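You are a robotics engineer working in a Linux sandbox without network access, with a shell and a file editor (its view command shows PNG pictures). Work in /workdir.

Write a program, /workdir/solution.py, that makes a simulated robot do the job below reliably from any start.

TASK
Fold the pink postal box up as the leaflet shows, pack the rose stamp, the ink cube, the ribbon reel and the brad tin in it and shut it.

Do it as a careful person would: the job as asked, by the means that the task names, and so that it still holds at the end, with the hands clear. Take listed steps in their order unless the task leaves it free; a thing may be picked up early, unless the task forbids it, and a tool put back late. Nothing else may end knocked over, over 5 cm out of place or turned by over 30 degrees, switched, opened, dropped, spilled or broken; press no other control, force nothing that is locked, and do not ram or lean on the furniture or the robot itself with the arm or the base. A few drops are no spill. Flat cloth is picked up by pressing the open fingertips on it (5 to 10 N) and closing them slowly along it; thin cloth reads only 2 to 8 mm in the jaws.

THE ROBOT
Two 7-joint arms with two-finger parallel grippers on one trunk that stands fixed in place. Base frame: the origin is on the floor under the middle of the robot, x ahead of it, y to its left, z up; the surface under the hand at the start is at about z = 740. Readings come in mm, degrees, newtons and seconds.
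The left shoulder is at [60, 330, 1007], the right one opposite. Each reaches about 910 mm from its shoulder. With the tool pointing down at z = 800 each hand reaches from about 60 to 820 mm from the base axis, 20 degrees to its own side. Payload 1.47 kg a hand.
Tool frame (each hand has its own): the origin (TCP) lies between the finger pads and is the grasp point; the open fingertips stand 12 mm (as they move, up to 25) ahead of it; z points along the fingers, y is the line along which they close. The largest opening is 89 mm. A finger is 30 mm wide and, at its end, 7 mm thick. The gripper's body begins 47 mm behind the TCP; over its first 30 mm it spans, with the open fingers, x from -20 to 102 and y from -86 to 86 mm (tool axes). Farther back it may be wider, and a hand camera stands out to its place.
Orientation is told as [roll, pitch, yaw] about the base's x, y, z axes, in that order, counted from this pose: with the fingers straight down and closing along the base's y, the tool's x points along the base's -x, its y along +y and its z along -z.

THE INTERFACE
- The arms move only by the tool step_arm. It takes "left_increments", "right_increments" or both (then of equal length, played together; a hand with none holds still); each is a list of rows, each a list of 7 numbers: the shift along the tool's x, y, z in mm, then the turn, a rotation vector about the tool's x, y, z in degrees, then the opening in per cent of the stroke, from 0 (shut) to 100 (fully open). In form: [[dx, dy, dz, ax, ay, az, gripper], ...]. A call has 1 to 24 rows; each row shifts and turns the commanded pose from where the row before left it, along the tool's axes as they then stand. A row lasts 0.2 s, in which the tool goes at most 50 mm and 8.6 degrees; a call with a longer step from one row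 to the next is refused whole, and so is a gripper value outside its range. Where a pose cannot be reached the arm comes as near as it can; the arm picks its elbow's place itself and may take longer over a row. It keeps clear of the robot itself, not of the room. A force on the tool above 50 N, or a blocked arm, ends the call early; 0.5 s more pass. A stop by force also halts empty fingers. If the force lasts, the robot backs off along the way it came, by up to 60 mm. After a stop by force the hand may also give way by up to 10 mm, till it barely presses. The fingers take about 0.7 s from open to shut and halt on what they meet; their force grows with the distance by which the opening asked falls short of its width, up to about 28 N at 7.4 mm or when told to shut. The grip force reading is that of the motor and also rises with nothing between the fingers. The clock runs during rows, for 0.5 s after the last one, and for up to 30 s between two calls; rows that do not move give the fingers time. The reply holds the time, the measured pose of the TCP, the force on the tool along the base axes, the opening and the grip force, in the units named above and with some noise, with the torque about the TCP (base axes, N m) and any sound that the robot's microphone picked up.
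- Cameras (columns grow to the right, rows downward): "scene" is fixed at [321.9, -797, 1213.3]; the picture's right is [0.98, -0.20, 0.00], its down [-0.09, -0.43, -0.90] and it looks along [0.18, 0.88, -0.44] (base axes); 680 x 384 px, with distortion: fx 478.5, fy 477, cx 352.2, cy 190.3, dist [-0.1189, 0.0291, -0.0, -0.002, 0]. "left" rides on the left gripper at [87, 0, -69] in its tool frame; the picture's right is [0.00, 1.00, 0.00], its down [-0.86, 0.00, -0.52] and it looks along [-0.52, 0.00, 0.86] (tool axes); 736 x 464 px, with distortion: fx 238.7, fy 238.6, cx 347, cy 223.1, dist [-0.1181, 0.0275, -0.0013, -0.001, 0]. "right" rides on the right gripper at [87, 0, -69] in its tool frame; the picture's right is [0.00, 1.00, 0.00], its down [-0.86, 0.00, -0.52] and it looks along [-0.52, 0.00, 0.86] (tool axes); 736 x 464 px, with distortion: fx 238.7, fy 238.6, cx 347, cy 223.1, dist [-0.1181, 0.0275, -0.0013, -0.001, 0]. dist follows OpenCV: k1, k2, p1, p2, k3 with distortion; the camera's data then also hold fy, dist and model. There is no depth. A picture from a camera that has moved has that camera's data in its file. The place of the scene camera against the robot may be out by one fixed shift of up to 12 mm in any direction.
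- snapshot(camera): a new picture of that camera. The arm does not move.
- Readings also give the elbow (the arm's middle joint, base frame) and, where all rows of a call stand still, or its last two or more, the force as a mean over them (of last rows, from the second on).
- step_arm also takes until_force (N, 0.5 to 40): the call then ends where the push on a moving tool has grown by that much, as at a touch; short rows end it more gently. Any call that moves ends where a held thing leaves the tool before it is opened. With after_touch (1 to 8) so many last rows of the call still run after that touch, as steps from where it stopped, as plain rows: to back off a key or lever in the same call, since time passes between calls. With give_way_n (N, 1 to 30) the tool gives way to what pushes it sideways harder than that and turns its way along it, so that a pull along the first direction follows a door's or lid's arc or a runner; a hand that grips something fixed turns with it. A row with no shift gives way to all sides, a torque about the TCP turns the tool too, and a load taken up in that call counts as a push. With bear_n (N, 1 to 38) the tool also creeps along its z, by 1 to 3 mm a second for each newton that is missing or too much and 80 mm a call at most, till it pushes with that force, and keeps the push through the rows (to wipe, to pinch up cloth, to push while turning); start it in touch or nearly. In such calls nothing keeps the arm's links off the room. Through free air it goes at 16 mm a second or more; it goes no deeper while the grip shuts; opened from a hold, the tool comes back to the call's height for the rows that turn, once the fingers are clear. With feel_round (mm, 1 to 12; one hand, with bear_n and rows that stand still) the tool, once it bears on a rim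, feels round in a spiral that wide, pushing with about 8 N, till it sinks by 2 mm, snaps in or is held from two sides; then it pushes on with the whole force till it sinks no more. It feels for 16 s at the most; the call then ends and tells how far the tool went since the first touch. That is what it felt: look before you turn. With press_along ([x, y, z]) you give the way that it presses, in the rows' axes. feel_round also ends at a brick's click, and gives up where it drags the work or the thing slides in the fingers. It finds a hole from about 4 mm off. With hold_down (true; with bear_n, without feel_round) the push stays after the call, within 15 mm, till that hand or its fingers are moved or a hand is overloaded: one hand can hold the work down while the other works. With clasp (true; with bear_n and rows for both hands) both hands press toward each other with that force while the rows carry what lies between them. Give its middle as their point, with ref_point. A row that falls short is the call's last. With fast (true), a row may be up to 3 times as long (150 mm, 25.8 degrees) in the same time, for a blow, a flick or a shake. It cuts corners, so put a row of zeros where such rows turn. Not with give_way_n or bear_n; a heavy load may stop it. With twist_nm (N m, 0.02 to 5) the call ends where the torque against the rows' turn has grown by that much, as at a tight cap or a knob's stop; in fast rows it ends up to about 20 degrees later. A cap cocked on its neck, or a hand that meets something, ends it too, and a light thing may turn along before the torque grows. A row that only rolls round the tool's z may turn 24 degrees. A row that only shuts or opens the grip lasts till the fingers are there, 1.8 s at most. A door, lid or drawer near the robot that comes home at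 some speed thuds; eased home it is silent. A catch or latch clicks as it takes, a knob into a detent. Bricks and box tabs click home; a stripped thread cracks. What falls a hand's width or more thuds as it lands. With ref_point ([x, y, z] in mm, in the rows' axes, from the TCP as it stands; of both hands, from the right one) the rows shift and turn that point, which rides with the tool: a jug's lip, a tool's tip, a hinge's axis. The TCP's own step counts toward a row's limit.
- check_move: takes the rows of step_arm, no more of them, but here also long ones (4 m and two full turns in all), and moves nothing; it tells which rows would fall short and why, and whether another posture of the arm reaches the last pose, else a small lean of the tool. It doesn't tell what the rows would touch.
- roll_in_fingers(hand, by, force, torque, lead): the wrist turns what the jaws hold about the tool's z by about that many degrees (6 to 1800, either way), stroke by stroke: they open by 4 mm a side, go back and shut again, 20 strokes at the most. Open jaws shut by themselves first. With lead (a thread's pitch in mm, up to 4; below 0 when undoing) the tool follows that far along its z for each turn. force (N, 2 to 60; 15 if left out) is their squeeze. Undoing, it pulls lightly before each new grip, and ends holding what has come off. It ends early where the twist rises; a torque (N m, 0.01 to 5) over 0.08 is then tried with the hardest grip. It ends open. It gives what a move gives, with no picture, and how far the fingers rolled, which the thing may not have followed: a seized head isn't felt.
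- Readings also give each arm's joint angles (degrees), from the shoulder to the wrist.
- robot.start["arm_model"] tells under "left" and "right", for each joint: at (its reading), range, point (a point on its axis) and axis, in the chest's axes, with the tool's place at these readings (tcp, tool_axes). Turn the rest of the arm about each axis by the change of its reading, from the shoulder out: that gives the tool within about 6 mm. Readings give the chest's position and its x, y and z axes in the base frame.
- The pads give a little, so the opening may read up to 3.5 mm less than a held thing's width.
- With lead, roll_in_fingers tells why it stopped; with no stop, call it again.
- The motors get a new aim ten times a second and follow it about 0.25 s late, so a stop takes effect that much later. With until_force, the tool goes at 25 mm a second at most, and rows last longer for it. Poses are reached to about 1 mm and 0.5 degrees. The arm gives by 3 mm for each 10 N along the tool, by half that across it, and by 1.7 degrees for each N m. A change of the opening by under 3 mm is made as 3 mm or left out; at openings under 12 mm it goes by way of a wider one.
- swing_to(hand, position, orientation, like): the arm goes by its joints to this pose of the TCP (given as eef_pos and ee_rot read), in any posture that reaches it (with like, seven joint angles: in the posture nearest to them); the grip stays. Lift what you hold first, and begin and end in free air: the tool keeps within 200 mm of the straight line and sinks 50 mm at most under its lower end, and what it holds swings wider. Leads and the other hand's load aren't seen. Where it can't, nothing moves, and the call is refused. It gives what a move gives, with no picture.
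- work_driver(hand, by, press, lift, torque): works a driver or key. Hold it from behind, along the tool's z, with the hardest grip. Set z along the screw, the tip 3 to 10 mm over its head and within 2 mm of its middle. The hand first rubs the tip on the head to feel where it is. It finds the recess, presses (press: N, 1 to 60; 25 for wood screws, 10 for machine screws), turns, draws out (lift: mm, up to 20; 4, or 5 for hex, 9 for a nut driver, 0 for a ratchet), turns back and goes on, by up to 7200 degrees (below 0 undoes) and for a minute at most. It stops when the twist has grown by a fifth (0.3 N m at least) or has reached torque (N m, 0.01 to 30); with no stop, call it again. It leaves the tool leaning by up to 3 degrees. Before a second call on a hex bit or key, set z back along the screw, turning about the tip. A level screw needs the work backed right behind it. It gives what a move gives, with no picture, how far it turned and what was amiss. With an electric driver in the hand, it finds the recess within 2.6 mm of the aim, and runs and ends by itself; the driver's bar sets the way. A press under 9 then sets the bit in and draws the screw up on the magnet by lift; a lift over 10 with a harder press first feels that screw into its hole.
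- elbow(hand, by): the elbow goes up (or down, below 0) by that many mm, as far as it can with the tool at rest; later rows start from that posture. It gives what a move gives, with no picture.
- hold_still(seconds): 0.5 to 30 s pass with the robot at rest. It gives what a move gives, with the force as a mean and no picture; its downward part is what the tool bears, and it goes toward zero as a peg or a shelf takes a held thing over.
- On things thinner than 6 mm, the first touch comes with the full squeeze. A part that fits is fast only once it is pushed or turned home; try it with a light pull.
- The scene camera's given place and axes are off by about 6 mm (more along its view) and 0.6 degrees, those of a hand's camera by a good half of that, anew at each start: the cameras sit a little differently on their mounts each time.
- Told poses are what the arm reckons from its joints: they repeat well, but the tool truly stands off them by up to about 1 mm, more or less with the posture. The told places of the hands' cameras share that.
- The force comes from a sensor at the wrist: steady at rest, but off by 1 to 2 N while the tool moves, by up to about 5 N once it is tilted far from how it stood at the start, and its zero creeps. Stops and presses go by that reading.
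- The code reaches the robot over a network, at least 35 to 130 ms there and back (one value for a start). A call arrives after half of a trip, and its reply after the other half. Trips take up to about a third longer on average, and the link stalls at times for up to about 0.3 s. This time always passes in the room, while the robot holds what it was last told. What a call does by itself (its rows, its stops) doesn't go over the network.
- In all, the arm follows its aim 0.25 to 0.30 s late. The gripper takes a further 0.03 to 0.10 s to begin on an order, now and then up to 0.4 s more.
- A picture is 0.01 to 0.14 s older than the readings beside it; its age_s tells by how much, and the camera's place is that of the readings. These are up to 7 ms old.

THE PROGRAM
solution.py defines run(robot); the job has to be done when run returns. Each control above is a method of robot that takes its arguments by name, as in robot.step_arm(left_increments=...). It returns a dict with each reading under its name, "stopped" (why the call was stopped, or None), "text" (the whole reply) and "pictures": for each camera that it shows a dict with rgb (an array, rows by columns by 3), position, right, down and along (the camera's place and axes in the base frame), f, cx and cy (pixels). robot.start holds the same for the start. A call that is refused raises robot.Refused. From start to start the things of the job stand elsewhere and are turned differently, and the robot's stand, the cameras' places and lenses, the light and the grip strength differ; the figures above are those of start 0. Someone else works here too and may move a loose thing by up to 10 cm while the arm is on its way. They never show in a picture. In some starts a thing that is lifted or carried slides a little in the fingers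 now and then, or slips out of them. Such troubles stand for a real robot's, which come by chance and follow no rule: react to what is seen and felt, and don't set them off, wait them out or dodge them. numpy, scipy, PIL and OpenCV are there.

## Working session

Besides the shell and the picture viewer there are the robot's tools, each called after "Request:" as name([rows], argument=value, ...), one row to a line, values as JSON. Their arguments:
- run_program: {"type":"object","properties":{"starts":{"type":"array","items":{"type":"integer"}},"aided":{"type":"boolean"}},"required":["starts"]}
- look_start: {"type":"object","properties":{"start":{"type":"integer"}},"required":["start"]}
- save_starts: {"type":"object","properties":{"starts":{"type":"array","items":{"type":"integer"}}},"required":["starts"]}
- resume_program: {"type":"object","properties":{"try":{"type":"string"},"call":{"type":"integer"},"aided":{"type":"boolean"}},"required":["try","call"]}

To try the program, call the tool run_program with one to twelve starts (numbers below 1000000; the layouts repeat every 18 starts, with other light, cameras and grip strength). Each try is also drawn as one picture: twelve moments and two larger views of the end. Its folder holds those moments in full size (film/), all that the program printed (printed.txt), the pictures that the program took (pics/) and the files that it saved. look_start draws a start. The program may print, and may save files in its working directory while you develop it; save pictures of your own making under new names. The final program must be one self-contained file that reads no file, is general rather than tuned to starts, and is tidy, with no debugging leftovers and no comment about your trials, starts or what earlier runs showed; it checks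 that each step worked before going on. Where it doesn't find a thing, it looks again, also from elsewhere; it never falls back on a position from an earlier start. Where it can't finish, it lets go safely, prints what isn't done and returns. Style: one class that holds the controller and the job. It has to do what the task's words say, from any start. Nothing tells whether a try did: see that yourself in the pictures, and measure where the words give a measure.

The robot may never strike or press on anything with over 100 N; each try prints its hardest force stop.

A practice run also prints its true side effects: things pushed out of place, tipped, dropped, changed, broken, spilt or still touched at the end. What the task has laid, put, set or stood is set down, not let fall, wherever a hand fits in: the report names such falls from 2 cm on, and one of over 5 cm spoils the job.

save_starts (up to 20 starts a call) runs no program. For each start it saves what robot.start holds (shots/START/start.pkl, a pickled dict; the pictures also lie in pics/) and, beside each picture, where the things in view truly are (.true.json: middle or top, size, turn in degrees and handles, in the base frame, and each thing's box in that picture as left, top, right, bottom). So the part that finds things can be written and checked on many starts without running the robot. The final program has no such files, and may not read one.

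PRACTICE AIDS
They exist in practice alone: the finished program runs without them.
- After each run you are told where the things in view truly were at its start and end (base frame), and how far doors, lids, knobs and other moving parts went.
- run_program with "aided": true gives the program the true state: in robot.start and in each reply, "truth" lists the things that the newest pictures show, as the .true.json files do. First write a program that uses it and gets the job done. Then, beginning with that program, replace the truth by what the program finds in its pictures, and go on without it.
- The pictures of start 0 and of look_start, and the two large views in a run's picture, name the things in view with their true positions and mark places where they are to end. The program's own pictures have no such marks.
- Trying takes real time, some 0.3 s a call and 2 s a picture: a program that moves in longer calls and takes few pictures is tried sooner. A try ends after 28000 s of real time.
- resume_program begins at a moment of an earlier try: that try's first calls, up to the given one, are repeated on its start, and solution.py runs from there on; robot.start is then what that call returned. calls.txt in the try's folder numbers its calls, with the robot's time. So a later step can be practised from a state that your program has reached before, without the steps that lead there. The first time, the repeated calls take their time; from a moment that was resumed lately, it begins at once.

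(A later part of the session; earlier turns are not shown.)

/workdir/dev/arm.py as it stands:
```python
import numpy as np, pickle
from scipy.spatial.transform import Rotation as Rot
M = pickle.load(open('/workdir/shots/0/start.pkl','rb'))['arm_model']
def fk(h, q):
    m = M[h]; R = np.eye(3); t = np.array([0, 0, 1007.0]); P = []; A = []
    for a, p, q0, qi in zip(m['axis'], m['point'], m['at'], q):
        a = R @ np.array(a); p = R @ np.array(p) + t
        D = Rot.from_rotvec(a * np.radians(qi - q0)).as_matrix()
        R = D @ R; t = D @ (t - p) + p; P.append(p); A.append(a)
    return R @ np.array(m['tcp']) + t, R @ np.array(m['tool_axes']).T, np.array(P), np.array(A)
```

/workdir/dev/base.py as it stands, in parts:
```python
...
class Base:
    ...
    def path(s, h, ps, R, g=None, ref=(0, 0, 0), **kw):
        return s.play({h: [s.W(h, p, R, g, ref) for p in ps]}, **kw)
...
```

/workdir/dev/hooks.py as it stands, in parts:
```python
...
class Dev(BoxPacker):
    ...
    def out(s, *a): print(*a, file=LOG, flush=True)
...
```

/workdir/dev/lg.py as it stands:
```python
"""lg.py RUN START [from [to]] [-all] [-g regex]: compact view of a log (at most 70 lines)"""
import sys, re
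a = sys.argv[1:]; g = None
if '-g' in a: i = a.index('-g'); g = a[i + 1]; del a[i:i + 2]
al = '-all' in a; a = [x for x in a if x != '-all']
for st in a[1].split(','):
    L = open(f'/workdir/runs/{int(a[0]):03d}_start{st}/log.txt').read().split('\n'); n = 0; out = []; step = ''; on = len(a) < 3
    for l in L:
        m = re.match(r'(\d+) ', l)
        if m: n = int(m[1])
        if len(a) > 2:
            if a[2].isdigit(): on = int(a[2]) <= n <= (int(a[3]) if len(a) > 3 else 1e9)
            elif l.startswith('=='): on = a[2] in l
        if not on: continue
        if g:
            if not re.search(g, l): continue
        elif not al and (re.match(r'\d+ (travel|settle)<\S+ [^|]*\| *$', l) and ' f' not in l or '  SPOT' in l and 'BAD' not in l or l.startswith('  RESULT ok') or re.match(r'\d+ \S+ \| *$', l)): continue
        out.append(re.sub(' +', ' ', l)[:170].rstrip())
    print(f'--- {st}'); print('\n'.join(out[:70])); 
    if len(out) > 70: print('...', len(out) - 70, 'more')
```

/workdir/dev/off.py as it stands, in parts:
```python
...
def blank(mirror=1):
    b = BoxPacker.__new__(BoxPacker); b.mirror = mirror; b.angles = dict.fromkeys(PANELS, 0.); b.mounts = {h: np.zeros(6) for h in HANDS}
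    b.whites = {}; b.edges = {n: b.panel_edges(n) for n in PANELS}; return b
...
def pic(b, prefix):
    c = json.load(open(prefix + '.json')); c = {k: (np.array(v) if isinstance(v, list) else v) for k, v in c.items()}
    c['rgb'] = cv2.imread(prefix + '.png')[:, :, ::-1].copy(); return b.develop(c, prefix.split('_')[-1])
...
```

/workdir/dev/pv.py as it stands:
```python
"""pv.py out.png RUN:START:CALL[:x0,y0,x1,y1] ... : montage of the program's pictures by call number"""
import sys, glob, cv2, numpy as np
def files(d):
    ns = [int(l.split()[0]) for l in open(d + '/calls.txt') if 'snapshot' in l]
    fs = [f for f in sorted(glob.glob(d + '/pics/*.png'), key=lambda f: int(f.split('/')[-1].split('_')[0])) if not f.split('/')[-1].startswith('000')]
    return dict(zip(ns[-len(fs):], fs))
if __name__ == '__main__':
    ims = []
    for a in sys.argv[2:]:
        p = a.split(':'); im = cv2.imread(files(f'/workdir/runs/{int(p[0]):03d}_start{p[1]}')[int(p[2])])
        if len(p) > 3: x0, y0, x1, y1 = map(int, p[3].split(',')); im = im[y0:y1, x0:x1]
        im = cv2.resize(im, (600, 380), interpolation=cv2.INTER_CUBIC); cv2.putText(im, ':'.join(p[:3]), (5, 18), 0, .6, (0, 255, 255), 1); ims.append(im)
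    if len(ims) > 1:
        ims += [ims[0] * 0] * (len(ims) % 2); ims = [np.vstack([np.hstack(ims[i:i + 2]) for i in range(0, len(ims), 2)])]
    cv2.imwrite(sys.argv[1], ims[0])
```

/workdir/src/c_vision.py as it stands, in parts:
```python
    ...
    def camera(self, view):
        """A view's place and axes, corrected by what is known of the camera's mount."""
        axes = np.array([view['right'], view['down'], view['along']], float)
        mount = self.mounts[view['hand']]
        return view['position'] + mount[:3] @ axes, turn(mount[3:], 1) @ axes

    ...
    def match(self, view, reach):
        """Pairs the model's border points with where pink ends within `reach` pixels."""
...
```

View /workdir/runs/064_start4/film.png

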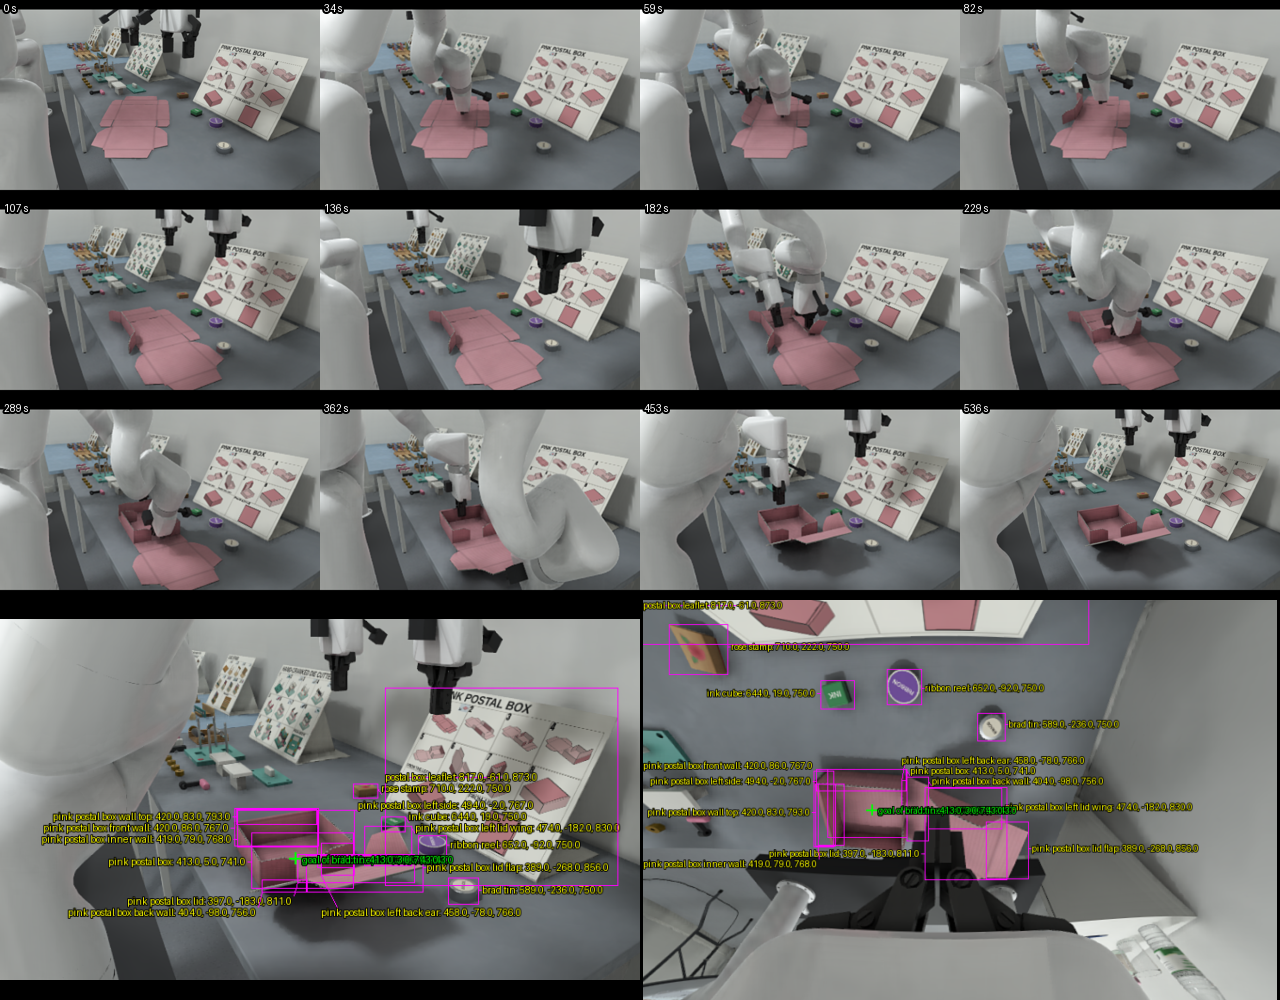

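```bash
cd /workdir; grep snapshot runs/064_start4/calls.txt | head -12 | tr '\n' ';'; python3 dev/pv.py /tmp/a.png 64:4:6 64:4:10 64:4:14 64:4:18
```

```text
5 5.0 s snapshot;6 5.2 s snapshot;9 9.9 s snapshot;10 10.1 s snapshot;13 14.9 s snapshot;14 15.0 s snapshot;17 18.2 s snapshot;18 18.3 s snapshot;23 32.1 s snapshot;24 32.2 s snapshot;31 43.3 s snapshot;32 43.5 s snapshot;
```

View /tmp/a.png

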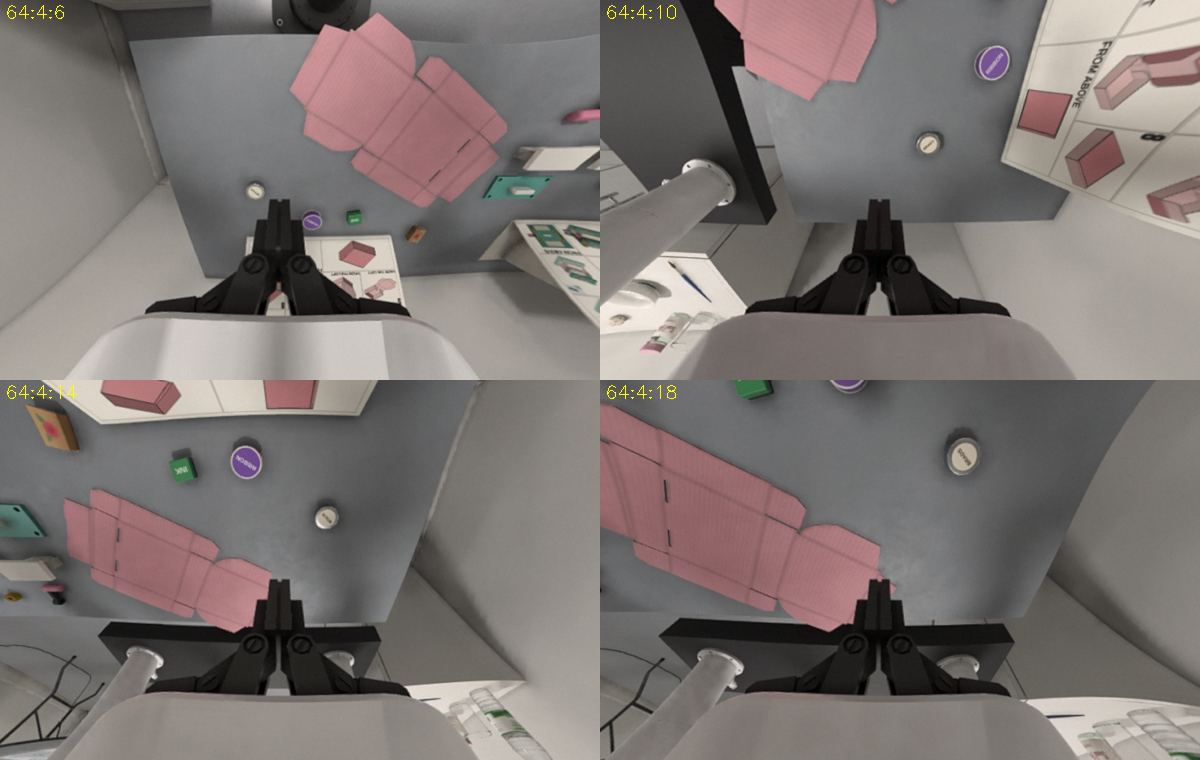

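```bash
cd /workdir; cat dev/off.py; python3 - <<'EOF'
import sys; sys.path.insert(0,'/workdir/dev')
from off import *
from pv import files
F=files('/workdir/runs/064_start4'); b=blank(1)
def ray(n,u,v):
    V=pic(b,F[n][:-4]); u*=736/600; v*=464/380
    lens=np.array([[V['f'],0,V['cx']],[0,V['fy'],V['cy']],[0,0,1]]); r=cv2.undistortPoints(np.array([[[u,v]]],float),lens,np.array(V['dist']))[0,0]
    p,a=b.camera(V); return p,np.r_[r,1]@a
def hit(n,u,v,z):
    p,d=ray(n,u,v); return (p+d*(z-p[2])/d[2]).round()
print('table corners',hit(6,131,41,740),hit(6,206,277,740),hit(14,387,241,740),hit(10,193,222,740),hit(10,455,219,740))
print('floor line',hit(6,98,0,0),hit(6,160,178,0),hit(14,475,20,0),hit(14,415,185,0))
def tri(a,c):
    (p,d),(q,e)=ray(*a),ray(*c); t=np.linalg.lstsq(np.c_[d,-e],q-p,rcond=None)[0]; return (p+t[0]*d).round(),(q+t[1]*e).round()
print('cabinet corner',tri((10,90,254),(14,523,303)))
EOF
```

```text
"""offline helpers: build the class from src without a robot"""
import sys, glob, json, pickle, numpy as np, cv2
np.set_printoptions(suppress=True, precision=2, linewidth=220)
sys.path.insert(0, '/workdir/dev')
from reach import lay
def source():
    fs = sorted(glob.glob('/workdir/src/[a-z]_*.py'))
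    return ''.join(open(f).read() for f in fs)
ns = {}
src = source()
if 'class ' not in src: src = src.replace("PANELS = cut_pattern()\n\n\n", "PANELS = cut_pattern()\nclass BoxPacker:\n    pass\n")
exec(compile(src, 'job', 'exec'), ns); globals().update({k: v for k, v in ns.items() if not k.startswith('__')})
def blank(mirror=1):
    b = BoxPacker.__new__(BoxPacker); b.mirror = mirror; b.angles = dict.fromkeys(PANELS, 0.); b.mounts = {h: np.zeros(6) for h in HANDS}
    b.whites = {}; b.edges = {n: b.panel_edges(n) for n in PANELS}; return b
PIV = {'right side': (-81.5, 0), 'left side': (81.5, 0), 'front wall': (0, 81.5), 'wall top': (0, 132.6), 'inner wall': (0, 139.4), 'back wall': (0, -81.5), 'lid': (0, -132.6), 'lid flap': (0, -285.5)}
def true_place(T):
    """least squares pose (unmirrored yaw) from the flat blank's rounded pivots"""
    P = np.array([(0, 0)] + [p for n, p in PIV.items() if 'pink postal box ' + n in T]); Q = np.array([T['pink postal box']['centre'][:2]] + [T['pink postal box ' + n]['pivot'][:2] for n in PIV if 'pink postal box ' + n in T])
    p, q = P - P.mean(0), Q - Q.mean(0); a = np.arctan2((p[:, 0] * q[:, 1] - p[:, 1] * q[:, 0]).sum(), (p * q).sum())
    return np.array([*(Q.mean(0) - turn(Z, np.degrees(a))[:2, :2] @ P.mean(0)), np.degrees(a)])
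def overlay(b, v, reach=3, scale=1):
    im = cv2.resize(v['rgb'][:, :, ::-1], None, fx=scale, fy=scale, interpolation=cv2.INTER_CUBIC).copy()
    P = lambda p: tuple(int(round((c + .5) * scale - .5)) for c in p)
    for p in b.borders(v)[2]: cv2.circle(im, P(p), scale // 2, (255, 0, 0), -1)
    for p in b.match(v, reach)[2]: cv2.circle(im, P(p), scale // 2, (0, 255, 0), -1)
    return im
def pic(b, prefix):
    c = json.load(open(prefix + '.json')); c = {k: (np.array(v) if isinstance(v, list) else v) for k, v in c.items()}
    c['rgb'] = cv2.imread(prefix + '.png')[:, :, ::-1].copy(); return b.develop(c, prefix.split('_')[-1])
def survey(k, run='060'):
    b = blank(); vs = [b.develop(v, v['hand']) for v in pickle.load(open(f'/workdir/runs/{run}_start{k}/views.pkl', 'rb'))]
    b.set_place(b.find_blank(vs[:2])); n = b.fit(vs, mounts=True, reaches=(14, 10, 6, 4, 3, 2, 2)); return b, vs, n
table corners [ 246. -440.  740.] [ 923. -441.  740.] [ 263. -446.  740.] [ 242. -439.  740.] [ 946. -439.  740.]
floor line [  -23. -1048.     0.] [  940. -1034.     0.] [  917. -1085.     0.] [  -16. -1094.     0.]
cabinet corner (array([ 808.,  162., 1300.]), array([ 896.,  127., 1196.]))
```

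```bash
cd /workdir; python3 - <<'EOF'
import sys; sys.path.insert(0,'/workdir/dev')
from off import *
from pv import files
F=files('/workdir/runs/064_start4')
ims=[cv2.imread(F[10])[200:464,0:368], cv2.imread(F[14])[200:464,368:736], cv2.imread(F[18])[200:464,368:736]]
ims.append(cv2.resize(cv2.imread('/workdir/shots/4/pics/000_scene.png') if __import__('os').path.exists('/workdir/shots/4/pics/000_scene.png') else ims[0],(368,264)))
cv2.imwrite('/tmp/a.png',cv2.resize(np.vstack([np.hstack(ims[:2]),np.hstack(ims[2:])]),None,fx=1.6,fy=1.6,interpolation=cv2.INTER_CUBIC))
EOF
```

```text
(no output)
```

View /tmp/a.png

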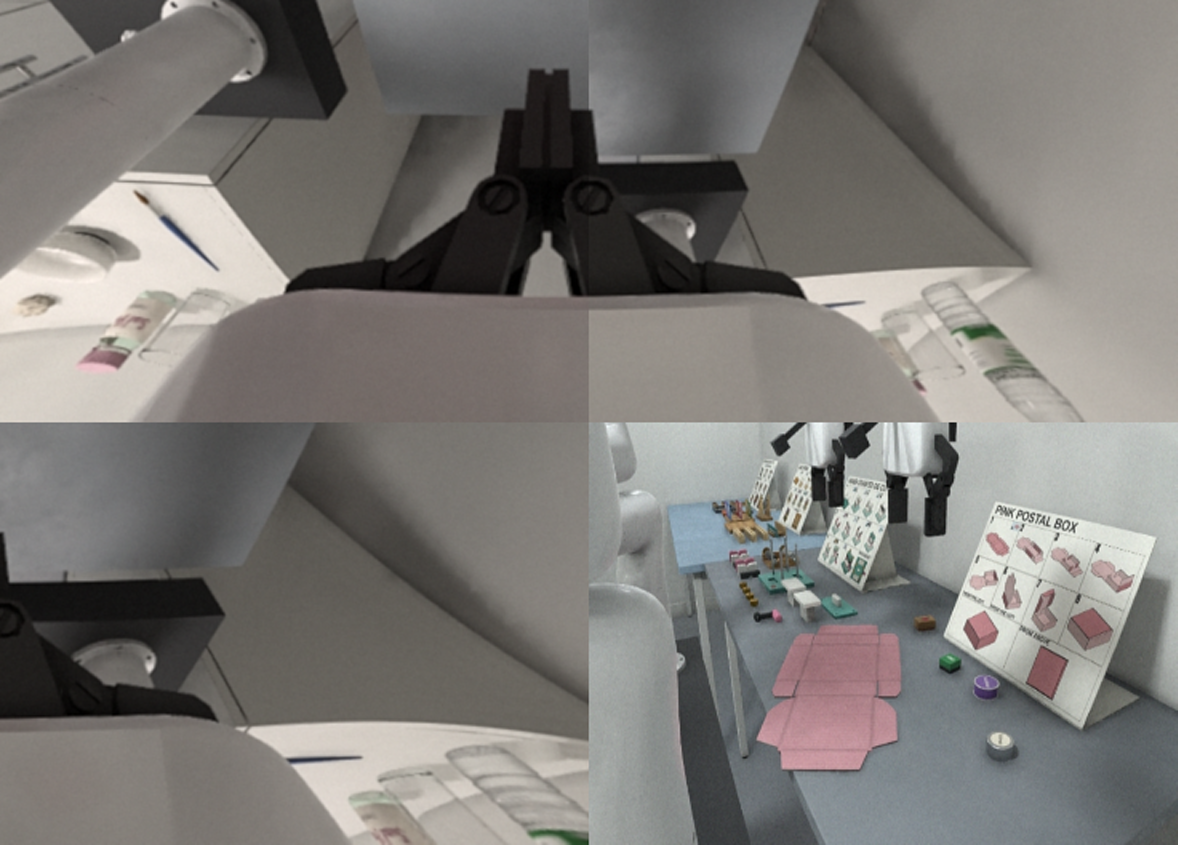

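```bash
cd /workdir; python3 - <<'EOF'
import sys; sys.path.insert(0,'/workdir/dev')
from off import *
from pv import files
F=files('/workdir/runs/064_start4'); b=blank(1)
def ray(n,u,v):
    V=pic(b,F[n][:-4])
    lens=np.array([[V['f'],0,V['cx']],[0,V['fy'],V['cy']],[0,0,1]]); r=cv2.undistortPoints(np.array([[[u,v]]],float),lens,np.array(V['dist']))[0,0]
    p,a=b.camera(V); return p,np.r_[r,1]@a
def tri(a,c):
    (p,d),(q,e)=ray(*a),ray(*c); t=np.linalg.lstsq(np.c_[d,-e],q-p,rcond=None)[0]; return (p+t[0]*d).round(),(q+t[1]*e).round()
print('brush',tri((10,136,367.5),(14,540,389)),tri((10,136,367.5),(18,594,410)))
print('corner',tri((10,134,314),(18,522,389)))
print('bottle base',tri((10,136,384),(18,614,424)), 'cap',tri((10,60,428),(14,575,441)))
EOF
grep -c . runs/06[24]_start*/joints.txt | head -3; python3 - <<'EOF'
import sys, glob, re; sys.path.insert(0, '/workdir/dev')
from arm import *
np.set_printoptions(suppress=True,precision=0)
for d in sorted(glob.glob('/workdir/runs/06[24]_start*')):
    blocked=[int(l.split()[0]) for l in open(d+'/log.txt') if 'forearm' in l and l[0].isdigit()]
    for l in open(d+'/joints.txt'):
        m = re.match(r'(\d+) (\d+) (\S*) (\[.*?\]) (\[.*?\])', l)
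        if int(m[1]) in blocked: print(d[-11:],m[1],m[3],*[fk(h,eval(m[i]))[2][3] for h,i in (('left',4),('right',5))])
EOF
```

```text
brush (array([-121., -761.,  802.]), array([-122., -764.,  809.])) (array([ -93., -730.,  816.]), array([ -89., -737.,  822.]))
corner (array([  16., -509.,  808.]), array([  17., -513.,  811.]))
bottle base (array([ -72., -742.,  851.]), array([ -72., -741.,  850.])) cap (array([ -450., -1024.,   860.]), array([ -450., -1024.,   863.]))
runs/062_start17/joints.txt:291
runs/062_start2/joints.txt:354
runs/062_start3/joints.txt:339
062_start17 282 fold_wing:1223 [  93.  202. 1274.] [-136. -549.  961.]
062_start17 312 fold_wing:1223 [ 173.  337. 1282.] [-129. -551.  944.]
062_start17 342 fold_wing:1223 [ 173.  333. 1282.] [-135. -549.  958.]
064_start10 239 fold_wing:1254 [ 103.  209. 1275.] [-133. -552.  964.]
064_start10 382 shut:1319 [155. 609. 965.] [  -7. -618.  975.]
064_start11 401 shut:1319 [ 188.  362. 1274.] [ -12. -617.  973.]
064_start13 268 fold_wing:1251 [ 109.  225. 1281.] [-141. -540.  943.]
064_start13 296 fold_wing:1251 [ 196.  360. 1270.] [-141. -541.  944.]
064_start13 324 fold_wing:1251 [ 217.  394. 1252.] [-141. -540.  943.]
/064_start4 261 fold_wing:1251 [ 104.  196. 1269.] [-159. -523.  950.]
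/064_start4 289 fold_wing:1251 [ 226.  378. 1250.] [-163. -519.  950.]
/064_start4 317 fold_wing:1251 [ 241.  404. 1231.] [-169. -511.  949.]
/064_start6 356 shut:1319 [ 199.  372. 1267.] [ -16. -616.  973.]
```

```bash
cd /workdir; for s in 064_start1 064_start6 064_start11 064_start10 062_start9; do echo $s; grep fold_wing runs/$s/joints.txt | awk '{$2="";print}' | sed 's/\[[^]]*\] //' | tail -9 | head -6 | tr '\n' ';'; echo; done; echo; python3 - <<'EOF'
import re
for s in ('064_start1','064_start4'):
    last=None; out=[]
    for l in open(f'/workdir/runs/{s}/joints.txt'):
        m = re.match(r'(\d+) (\d+) (\S*) (\[.*?\]) (\[.*?\])', l); q=eval(m[5])
        if last is None or max(abs(a-b) for a,b in zip(q[:3],last[:3]))>45: out.append(f'{m[1]} {m[3].split("<")[-1].split(":")[0]} {q[:3]}'); last=q
    print(s,'; '.join(out))
EOF
```

```text
064_start1
229  travel<fold_wing:1250 [-138, 47, 100, 154, 7, 67, -26];230  travel<fold_wing:1250 [-138, 47, 100, 154, 7, 67, -26];231  fold_wing:1251 [-122, 47, 93, 166, 12, 42, -28];232  grip<fold_wing:1252 [-122, 47, 93, 166, 12, 42, -28];233  fold_wing:1254 [-91, 12, 79, 148, 54, 61, 101];234  wait<fold_wing:1255 [-92, 12, 80, 148, 54, 61, 101];
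064_start6
237  travel<fold_wing:1250 [-149, 47, 106, 157, 8, 68, -26];238  travel<fold_wing:1250 [-149, 47, 106, 157, 8, 68, -26];239  fold_wing:1251 [-131, 74, 82, 168, -32, 48, 4];240  grip<fold_wing:1252 [-132, 73, 82, 168, -32, 48, 4];241  fold_wing:1254 [-109, 46, 91, 155, 17, 40, 130];242  wait<fold_wing:1255 [-109, 46, 91, 155, 17, 40, 130];
064_start11
252  travel<fold_wing:1250 [-149, 52, 103, 157, 2, 71, -23];253  travel<fold_wing:1250 [-149, 52, 103, 157, 2, 71, -23];254  fold_wing:1251 [-136, 81, 79, 168, -40, 57, 8];255  grip<fold_wing:1252 [-136, 81, 79, 168, -40, 56, 8];256  fold_wing:1254 [-112, 53, 90, 157, 5, 41, 136];257  wait<fold_wing:1255 [-112, 53, 90, 157, 5, 41, 136];
064_start10
265  travel<fold_wing:1250 [-144, 93, 94, 156, -31, 82, 10];266  travel<fold_wing:1250 [-144, 92, 94, 156, -31, 82, 10];267  fold_wing:1251 [-139, 88, 78, 168, -46, 62, 14];268  grip<fold_wing:1252 [-139, 88, 78, 168, -46, 62, 14];269  fold_wing:1254 [-114, 56, 90, 158, -2, 41, 142];270  wait<fold_wing:1255 [-114, 56, 90, 158, -2, 41, 142];
062_start9
275  fold_wing:1223 [-125, 89, 80, 164, -49, 55, -159];276  grip<fold_wing:1224 [-125, 89, 79, 164, -49, 55, -159];277  fold_wing:1226 [-103, 53, 90, 154, 4, 37, -38];278  wait<fold_wing:1227 [-103, 53, 90, 154, 4, 37, -38];279  fold_wing:1228 [-112, 68, 93, 161, -19, 40, -81];280  grip<fold_wing:1229 [-112, 68, 93, 161, -19, 40, -81];

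064_start1 1 unwind [81, -31, -46]; 11 view_from [42, 18, -28]; 19 park [34, -38, -35]; 34 lift_edge [77, 10, -24]; 63 park [48, -46, -43]; 73 fold_side [58, 42, -35]; 106 fold_ear [54, -12, -13]; 219 fold_wing [-89, 75, 83]; 224 look_at_lid [-108, 24, 132]; 233 fold_wing [-91, 12, 79]; 237 fold_wing [-138, 33, 110]; 248 fold_flap [-104, -18, 135]; 253 look_at_lid [-93, 35, 123]; 300 aim_at [-39, 36, 53]; 329 carry [14, 75, 53]; 340 shut [-113, 47, 98]; 346 shut [-66, 54, 82]; 366 shut [-14, 21, 50]
064_start4 1 unwind [83, -20, -50]; 21 hold_floor [49, 22, 5]; 89 park [20, -33, -25]; 99 fold_side [33, 30, -4]; 134 fold_ear [23, -18, 24]; 229 raise_back [-8, 5, -24]; 249 fold_wing [-101, 72, 85]; 254 look_at_lid [-120, 31, 143]; 261 fold_wing [-149, 102, 94]; 271 view_from [-66, 50, 114]; 287 fold_wing [-152, 88, 97]; 299 view_from [-66, 50, 113]; 315 fold_wing [-154, 88, 96]; 327 view_from [-66, 50, 113]
```

```bash
cd /workdir; python3 dev/lg.py 64 7 176 250; python3 dev/lg.py 64 1 172 200 -g "roll_front|press_rim"
```

```text
--- 7
176 lift_edge:1047 F30.1,198.5,0.1 f-0,2,3 K-0.3,-40.8,3.8 f0,-1,30 |
177 lift_edge:1047 F30.1,197.1,0.3 f-1,5,5 |
178 lift_edge:1047 F30.0,196.8,0.3 f-1,7,3 K-0.2,-40.8,3.8 f0,-2,30 |
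179 lift_edge:1047 F30.0,196.5,0.3 f-0,10,4 |
180 lift_edge:1049 F30.0,156.7,52.1 f-1,5,10 | wt14 iw63
181 lift_edge:1050 F29.9,206.0,7.4 K-0.3,-40.9,3.7 f-2,-1,33 | wt5 iw28
182 roll_front:1151 F30.5,152.8,19.9 f1,5,2 | fw4 wt17 iw69
183 roll_front:1156 F30.5,62.9,76.0 f-0,2,2 | fw90 wt12 iw49
184 roll_front:1160 F29.8,51.1,74.8 f-1,2,2 K-0.3,-40.9,3.7 f-1,-1,32 | wt14 iw58
185 roll_front:1161 F30.2,75.0,75.0 f0,-0,3 g48 | fw85 iw65
186 roll_front:1163 F30.8,72.2,62.6 f0,-0,3 g51 K-0.3,-40.9,3.7 f-2,-1,34 | fw87 wt17 iw80
187 roll_front:1163 F30.4,70.9,51.0 f-0,-0,3 g43 | iw98
188 roll_front:1163 F30.8,70.3,40.8 f-1,-0,3 g32 | iw118
189 roll_front:1163 F31.1,72.6,33.4 f1,-2,4 g19 | fw90 wt14 iw138
190 roll_front:1166 F31.1,73.2,32.6 f-1,-1,10 g18 K-0.2,-40.9,3.7 f-1,-1,32 | wt17
191 withdraw<let_go:1014 K-2.5,-100.7,84.1 | wt20 iw136
192 roll_front:1168 K-57.5,77.1,61.6 | wt23
194 roll_front:1173 F31.5,73.9,30.8 f-3,0,11 g17 K-58.6,76.0,57.7 f0,-1,6 | wt25 iw134
195 roll_front:1173 K-58.7,75.9,57.2 f-1,-2,15 | wt31 iw132
196 roll_front:1173 F31.5,75.7,28.4 f-1,-0,10 g14 K-58.6,75.1,56.7 f-1,-2,21 | wt39 iw129
197 roll_front:1173 F31.3,79.1,24.2 g9 K-58.9,73.2,54.8 f-1,-1,2 | wt67 iw113 Ffe90 STOP in row 2 (left hand): the held thing left the tool; the commanded pose i
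198 roll_front:1173 F31.4,79.1,24.2 f1,3,2 g9 K-58.5,73.9,54.3 f-1,-4,26 |
199 press_rim:1141 K-58.4,73.7,54.2 f1,0,32 |
200 roll_front:1179 F31.4,79.0,24.2 f1,3,4 g9 |
201 press_rim:1141 K-58.6,73.5,54.0 f-0,-1,36 |
202 roll_front:1179 F31.4,78.9,24.1 f-3,6,13 g9 |
203 roll_front:1179 F31.5,78.9,24.0 f-6,8,22 g9 |
204 roll_front:1182 F30.5,78.2,22.0 g12 | wt70 iw107
205 press_rim:1141 K-58.5,73.6,53.7 f1,2,39 |
207 roll_front:1179 F30.4,78.2,22.0 f-2,4,8 g12 |
208 roll_front:1179 F30.8,78.1,20.6 f-5,6,14 g12 |
209 roll_front:1182 F29.9,77.8,22.5 g12 |
210 press_rim:1141 K-58.8,73.4,53.5 f-1,-1,42 |
211 roll_front:1179 F29.8,77.8,22.5 f-0,4,2 g12 |
212 roll_front:1179 F29.9,77.7,22.4 f-4,6,11 g11 |
213 roll_front:1179 F29.9,77.6,22.2 f-7,8,20 g11 |
214 roll_front:1182 F30.0,77.7,22.4 f-0,3,0 g11 |
215 roll_front:1179 F30.0,77.7,22.4 f-1,4,2 g11 |
216 roll_front:1179 F30.0,77.7,22.5 f-5,6,12 g11 |
217 roll_front:1179 F30.1,77.6,22.4 f-7,9,21 g11 |
218 roll_front:1182 F29.3,77.6,22.4 f-2,4,1 g11 |
219 roll_front:1188 F30.4,75.5,22.6 g9 K-58.0,0.1,109.4 | iw111 @423,-3,2,1
 LOOK 223 cover 0.97 cpu 0.1 err [ 1. -1.6 -0.3] iw131(+19)
224 hold_floor:985 F28.6,79.1,22.7 g9 K0.5,-39.6,13.8 |
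225 hold_floor:987 K0.8,-40.0,5.5 | wt68 STOP touch
226 hold_floor:989 K0.1,-40.5,4.0 f3,3,18 |
227 hold_floor:989 K0.1,-40.5,3.8 f3,4,26 |
228 grip<roll_front:1196 F30.2,79.0,29.3 g70 | fw84 wt46 iw91
229 roll_front:1197 F29.6,85.2,120.1 g70 | fw52 wt40 iw80 Nfe89
 LOOK 231 cover 0.94 cpu 0.4 err [ 1.6 -2.5 -0.2] Nbe95(+5) fw55(+2)
 RESULT no
 LOOK 235 cover 0.96 cpu 0.7 err [ 1.4 3.3 -0.2] Nbe86(-4) Nfe84(-5) Fbe78(-11) fw114(+62) iw72(-7)
236 travel<roll_front:1158 F30.4,87.0,95.1 K0.2,-44.8,3.8 f2,3,26 |
238 roll_front:1159 F30.4,72.6,79.9 |
239 roll_front:1160 F30.3,51.7,74.4 |
240 roll_front:1161 F29.8,75.0,74.1 g48 |
241 roll_front:1163 F29.8,72.6,61.1 g52 |
242 roll_front:1163 F30.6,74.6,54.0 f-5,5,10 g45 | wt45 iw77
243 roll_front:1163 F32.0,74.9,53.0 f-11,12,31 g36 | fw49 wt61 iw60
 SNAG the inner wall jams
 BACKOFF
244 grip<back_off:1357 F35.3,74.8,62.7 g80 | fw44 wt40 iw76
 SHORT left [36.4 70.4 63.9] [39.1 74.3 77.2] [48.3, 23.2, -20.1, 112.4, 16.1, 60.4, 22.9]
 TEXT left joints allow a turn about the tool's z of: [210.0, -180.0]
 BACKOFF
245 grip<back_off:1357 F35.6,74.8,65.7 g89 |
246 withdraw<back_off:1358 F55.8,71.7,139.3 g89 |
 SHORT left [ 61.6 71.9 164.5] [ 58.9 71.7 151.1] [46.0, 19.2, -20.2, 104.8, 14.6, 70.8, 22.7]
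 TEXT left joints allow a turn about the tool's z of: [200.0, -160.0]
 BACKOFF
... 2 more
--- 1
172 roll_front:1173 F30.8,74.9,31.3 f-2,2,10 g18 K-57.9,75.9,57.4 f-1,0,6 | wt22
173 roll_front:1173 F31.1,75.8,30.0 f-3,2,11 g16 K-57.9,74.7,56.5 f-0,-2,14 | wt31 iw132
174 roll_front:1173 F31.0,77.1,28.1 f-1,2,9 g13 K-57.9,74.2,55.7 f0,-3,20 | wt42 iw128
175 roll_front:1173 F31.1,78.1,27.0 f-2,3,8 g11 K-57.9,73.8,55.0 f0,-3,24 | wt49 iw125
176 press_rim:1141 F30.6,78.5,22.4 g10 K-58.1,71.2,53.8 | wt65 iw114 STOP in row 2 (left hand): the held thing left the tool; the commanded pose i
177 press_rim:1141 K-58.2,72.8,52.6 f-1,-4,33 | wt70 iw109
178 roll_front:1179 F30.3,78.6,22.3 f1,2,2 g10 | iw108 @440,17,1,1
179 press_rim:1141 F30.2,78.3,22.0 g10 K-57.8,69.9,50.3 | wt94 iw87 click, click STOP in row 2 (left hand): the held thing left the tool; the commanded pose i
180 press_rim:1141 K-57.8,70.1,49.7 f3,-1,32 |
181 roll_front:1179 F30.4,78.4,19.6 f-0,1,3 g10 |
182 roll_front:1185 F30.2,78.3,19.2 g18 |
183 press_rim:1141 K-57.8,69.9,49.5 f-0,-0,34 |
184 wait<roll_front:1187 |
185 roll_front:1188 K-58.0,0.6,108.9 |
186 travel<roll_front:1190 K-0.1,-129.9,169.4 |
187 travel<roll_front:1190 |
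188 roll_front:1191 F30.1,78.6,90.2 g32 |
```

```bash
cd /workdir; for s in 4 6 10 11 13; do grep -B4 -A1 click runs/064_start$s/log.txt | head -7 | sed 's/STOP in row.*/STOP/; s/roll_front://; s/press_rim:/pr/' | cut -c1-130; echo; done; python3 dev/pv.py /tmp/a.png 64:7:222 64:7:223; grep snapshot runs/064_start7/calls.txt | tail -22 | cut -d' ' -f1 | tr '\n' ' '
```

```text
206 1179 F31.0,78.7,20.1 f-1,3,5 g10 | iw108  
207 1179 F30.9,78.9,16.3 f0,4,5 g10 |  
208 1182 F30.3,79.0,22.8 f-0,3,-0 g10 |  
209 pr1141 K-58.3,72.0,52.6 f-0,-2,40 |  
210 1179 F29.6,78.6,21.9 g11 K-58.6,70.4,50.2 | wt93 iw86 @422,2,-6,1 click, click STOP
211 1179 F29.0,78.8,22.0 f-1,1,0 g10 K-58.4,69.8,49.4 f3,0,33 |  

183 1173 F29.9,78.9,22.6 f0,2,-0 g10 K-58.4,73.8,55.3 f-0,-3,4 |  STOP
184 1173 F30.0,79.4,22.5 f0,3,-0 g10 K-58.3,74.9,54.7 f-2,-5,29 |  
185 pr1141 K-58.3,74.3,54.4 f0,-2,34 | wt70  
186 1179 F30.0,79.2,22.5 f-0,2,2 g10 | iw110  
187 1179 F30.3,78.7,17.9 g10 K-58.8,72.6,52.2 f-1,-2,3 | wt94 iw86 click, click STOP
188 1179 K-58.7,72.9,51.6 f1,-1,30 |  

181 1173 F30.8,77.8,26.7 f-1,3,10 g13 K-59.4,74.9,55.7 f-2,-4,27 | wt45 iw126  
182 pr1141 F30.1,79.2,23.5 g10 K-59.5,72.3,54.3 f-1,-2,3 | wt62 iw117  STOP
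183 pr1141 K-59.7,72.6,53.2 f-0,-3,33 | wt70 iw109  
184 1179 F30.2,79.1,23.4 f-1,4,4 g10 | iw107  
185 pr1141 F30.4,78.6,22.5 g10 K-60.0,70.4,50.8 f-1,-2,2 | wt94 iw86 click, click STOP
186 pr1141 K-60.1,70.7,50.2 f0,-1,31 |  

200 1173 F31.6,75.7,29.1 f-3,-0,10 g15 K-57.9,75.2,57.0 f0,-1,14 | wt35 iw130  
201 1173 F31.5,76.9,28.0 f-2,-1,10 g13 K-58.0,75.2,56.4 f0,-2,19 | wt42 iw128  
202 1173 F31.4,78.8,23.8 f1,2,2 g10 K-58.0,73.9,54.1 f1,-3,23 | wt69 iw111  
203 pr1141 K-58.1,73.0,53.8 f1,-1,34 | wt71 iw108  
204 1179 F30.8,78.5,22.2 f1,2,1 g10 K-58.3,72.1,52.0 f2,-2,31 | wt88 iw92 click, click 
205 1185 F30.4,78.2,20.2 g18 K-58.3,71.7,51.3 f2,-1,29 | wt94 iw86  

214 1173 F31.4,76.1,28.2 f-3,0,10 g14 K-57.2,75.6,57.3 f1,-1,22 | wt38 iw130  
215 1173 F31.4,79.2,23.9 g9 K-57.7,73.8,55.6 f-1,-1,3 | wt67 iw113  STOP
216 1173 F31.5,79.4,23.8 f1,2,2 g10 K-57.6,74.6,54.7 f1,-3,26 | wt69 iw111  
217 pr1141 K-57.6,74.0,54.5 f-1,-1,34 | wt71 iw109  
218 1179 F31.3,78.7,22.5 f2,2,0 g10 K-57.6,72.6,52.1 f0,-1,31 | wt92 iw88 click, click 
219 1185 F30.4,77.6,20.3 g18 | wt94 iw86  

142 143 155 156 164 165 168 169 222 223 230 231 234 235 256 257 260 261 264 265 272 273 
```

```bash
cd /workdir; python3 dev/lg.py 64 16 18 75; python3 dev/lg.py 64 16 151 215 -g "SHORT|TEXT|SNAG|PLACE|BAD|place_blank|set_down"
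```

```text
--- 16
 LOOK 24 cover 0.98 cpu 0.1 err [-0.5 1.1 0.4]
25 hold_floor:985 F30.8,25.4,14.0 |
26 hold_floor:987 F30.0,24.4,5.7 | STOP touch
27 hold_floor:989 F29.7,25.8,4.2 f2,-5,21 |
28 hold_floor:989 F29.6,25.8,4.2 f1,-4,29 |
 LOOK 32 cover 0.94 cpu 0.4 err [-0.1 0.3 0.4] N1(+1)
33 lift_edge:1035 K-143.1,-35.3,26.8 |
34 lower<lift_edge:1036 K-142.8,-35.4,3.7 |
36 lift_edge:1039 K-142.9,-34.8,-0.2 |
37 lift_edge:1039 K-142.7,-34.8,-0.4 f-2,-0,6 |
38 lift_edge:1047 F29.6,26.9,4.2 f2,-2,30 K-140.9,-35.6,0.0 |
39 lift_edge:1047 K-139.0,-36.3,0.2 |
40 lift_edge:1047 F29.7,26.9,4.2 f1,-0,31 K-138.7,-35.9,-0.1 f-3,-1,1 |
41 lift_edge:1047 F29.6,26.9,4.2 f1,0,32 K-138.5,-35.6,-0.1 f-6,1,3 |
42 lift_edge:1047 F29.6,26.9,4.2 f2,-1,30 K-138.2,-35.7,-0.1 f-10,-1,6 |
43 lift_edge:1047 F29.7,26.9,4.2 f5,-1,31 K-137.8,-35.9,0.0 f-12,-1,2 |
44 lift_edge:1047 F30.0,26.9,4.2 f5,2,32 K-137.1,-36.4,0.1 f-14,-1,2 |
45 lift_edge:1049 K-127.8,-37.6,27.8 f-10,-2,2 | N34
46 lift_edge:1050 F30.3,26.7,4.2 f1,0,31 K-147.8,-35.3,6.7 | N11
47 fold_side:1081 F32.9,27.4,5.4 f0,0,2 K-140.2,-49.6,-0.1 f-1,-1,3 | N13 @471,-189,26,0 STOP in row 6 (left hand): the force on the tool passed its limit at 50 N (th
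 SNAG stopped in row 6 (left hand): the force on the tool passed its limit at 50 N (the readings are from after the stop); the commanded pose is now the measured one
 BACKOFF
48 withdraw<back_off:1358 K-139.0,-49.1,90.4 |
49 withdraw<let_go:1014 F29.7,87.1,83.9 |
 LOOK 61 cover 0.82 cpu 2.2 err [-0. 1.2 -0.4] N13(-0)
69 carry:910 K131.2,-162.0,33.8 g64 |
70 lower<carry:911 K131.2,-162.3,8.5 g64 |
71 grip<carry:912 K131.2,-162.3,5.0 g44 |
72 carry:917 K131.6,-162.1,34.3 g44 |
75 set_down:931 K-181.4,-125.9,17.7 g44 |
--- 16
 PLACE [425. 0. 4.] edge 252.0 from [ 479.9 -184.5 29.2]
166 travel<set_down:928 K233.3,99.3,75.9 g44 |
 SHORT right [247. 146.6 92.8] [233.2 99.3 99.7] [175.2, -80.9, -90.4, 63.5, -81.7, 93.5, -60.5]
 TEXT right hand out of reach, approached as far as the arm can: row 5 (row 5: joint 1 at its end (1 is at the shoulder); short by 9.0 mm and 0.0 degrees) / right joints
 SNAG the right hand fell short of its aim
167 travel<set_down:928 K-196.9,-111.9,69.8 g44 |
168 travel<set_down:928 |
169 set_down:931 K-196.9,-111.2,17.9 g44 |
170 set_down:932 K-196.9,-111.7,4.4 g44 | STOP touch
171 grip<set_down:934 K-196.9,-111.7,6.0 g53 |
172 set_down:935 K-197.1,-111.1,76.5 g53 |
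 PLACE [425. 0. 4.] edge 252.0 from [ 477.5 -181.3 29.3]
201 travel<set_down:928 K234.4,95.5,75.2 g44 |
 SHORT right [247.7 142.4 92.8] [234.3 95.4 99. ] [175.4, -82.0, -88.8, 63.0, -83.2, 94.4, 59.5]
 TEXT right hand out of reach, approached as far as the arm can: row 5 (row 5: joint 1 at its end (1 is at the shoulder); short by 9.0 mm and 0.0 degrees) / right joints
 SNAG the right hand fell short of its aim
202 travel<set_down:928 K-197.1,-114.8,70.0 g44 |
203 travel<set_down:928 |
204 set_down:931 K-196.8,-116.4,18.3 g44 |
205 set_down:932 K-196.7,-116.4,3.9 g44 | STOP touch
206 grip<set_down:934 K-196.7,-116.4,5.3 g52 |
207 set_down:935 K-196.1,-115.2,75.4 g52 |
```

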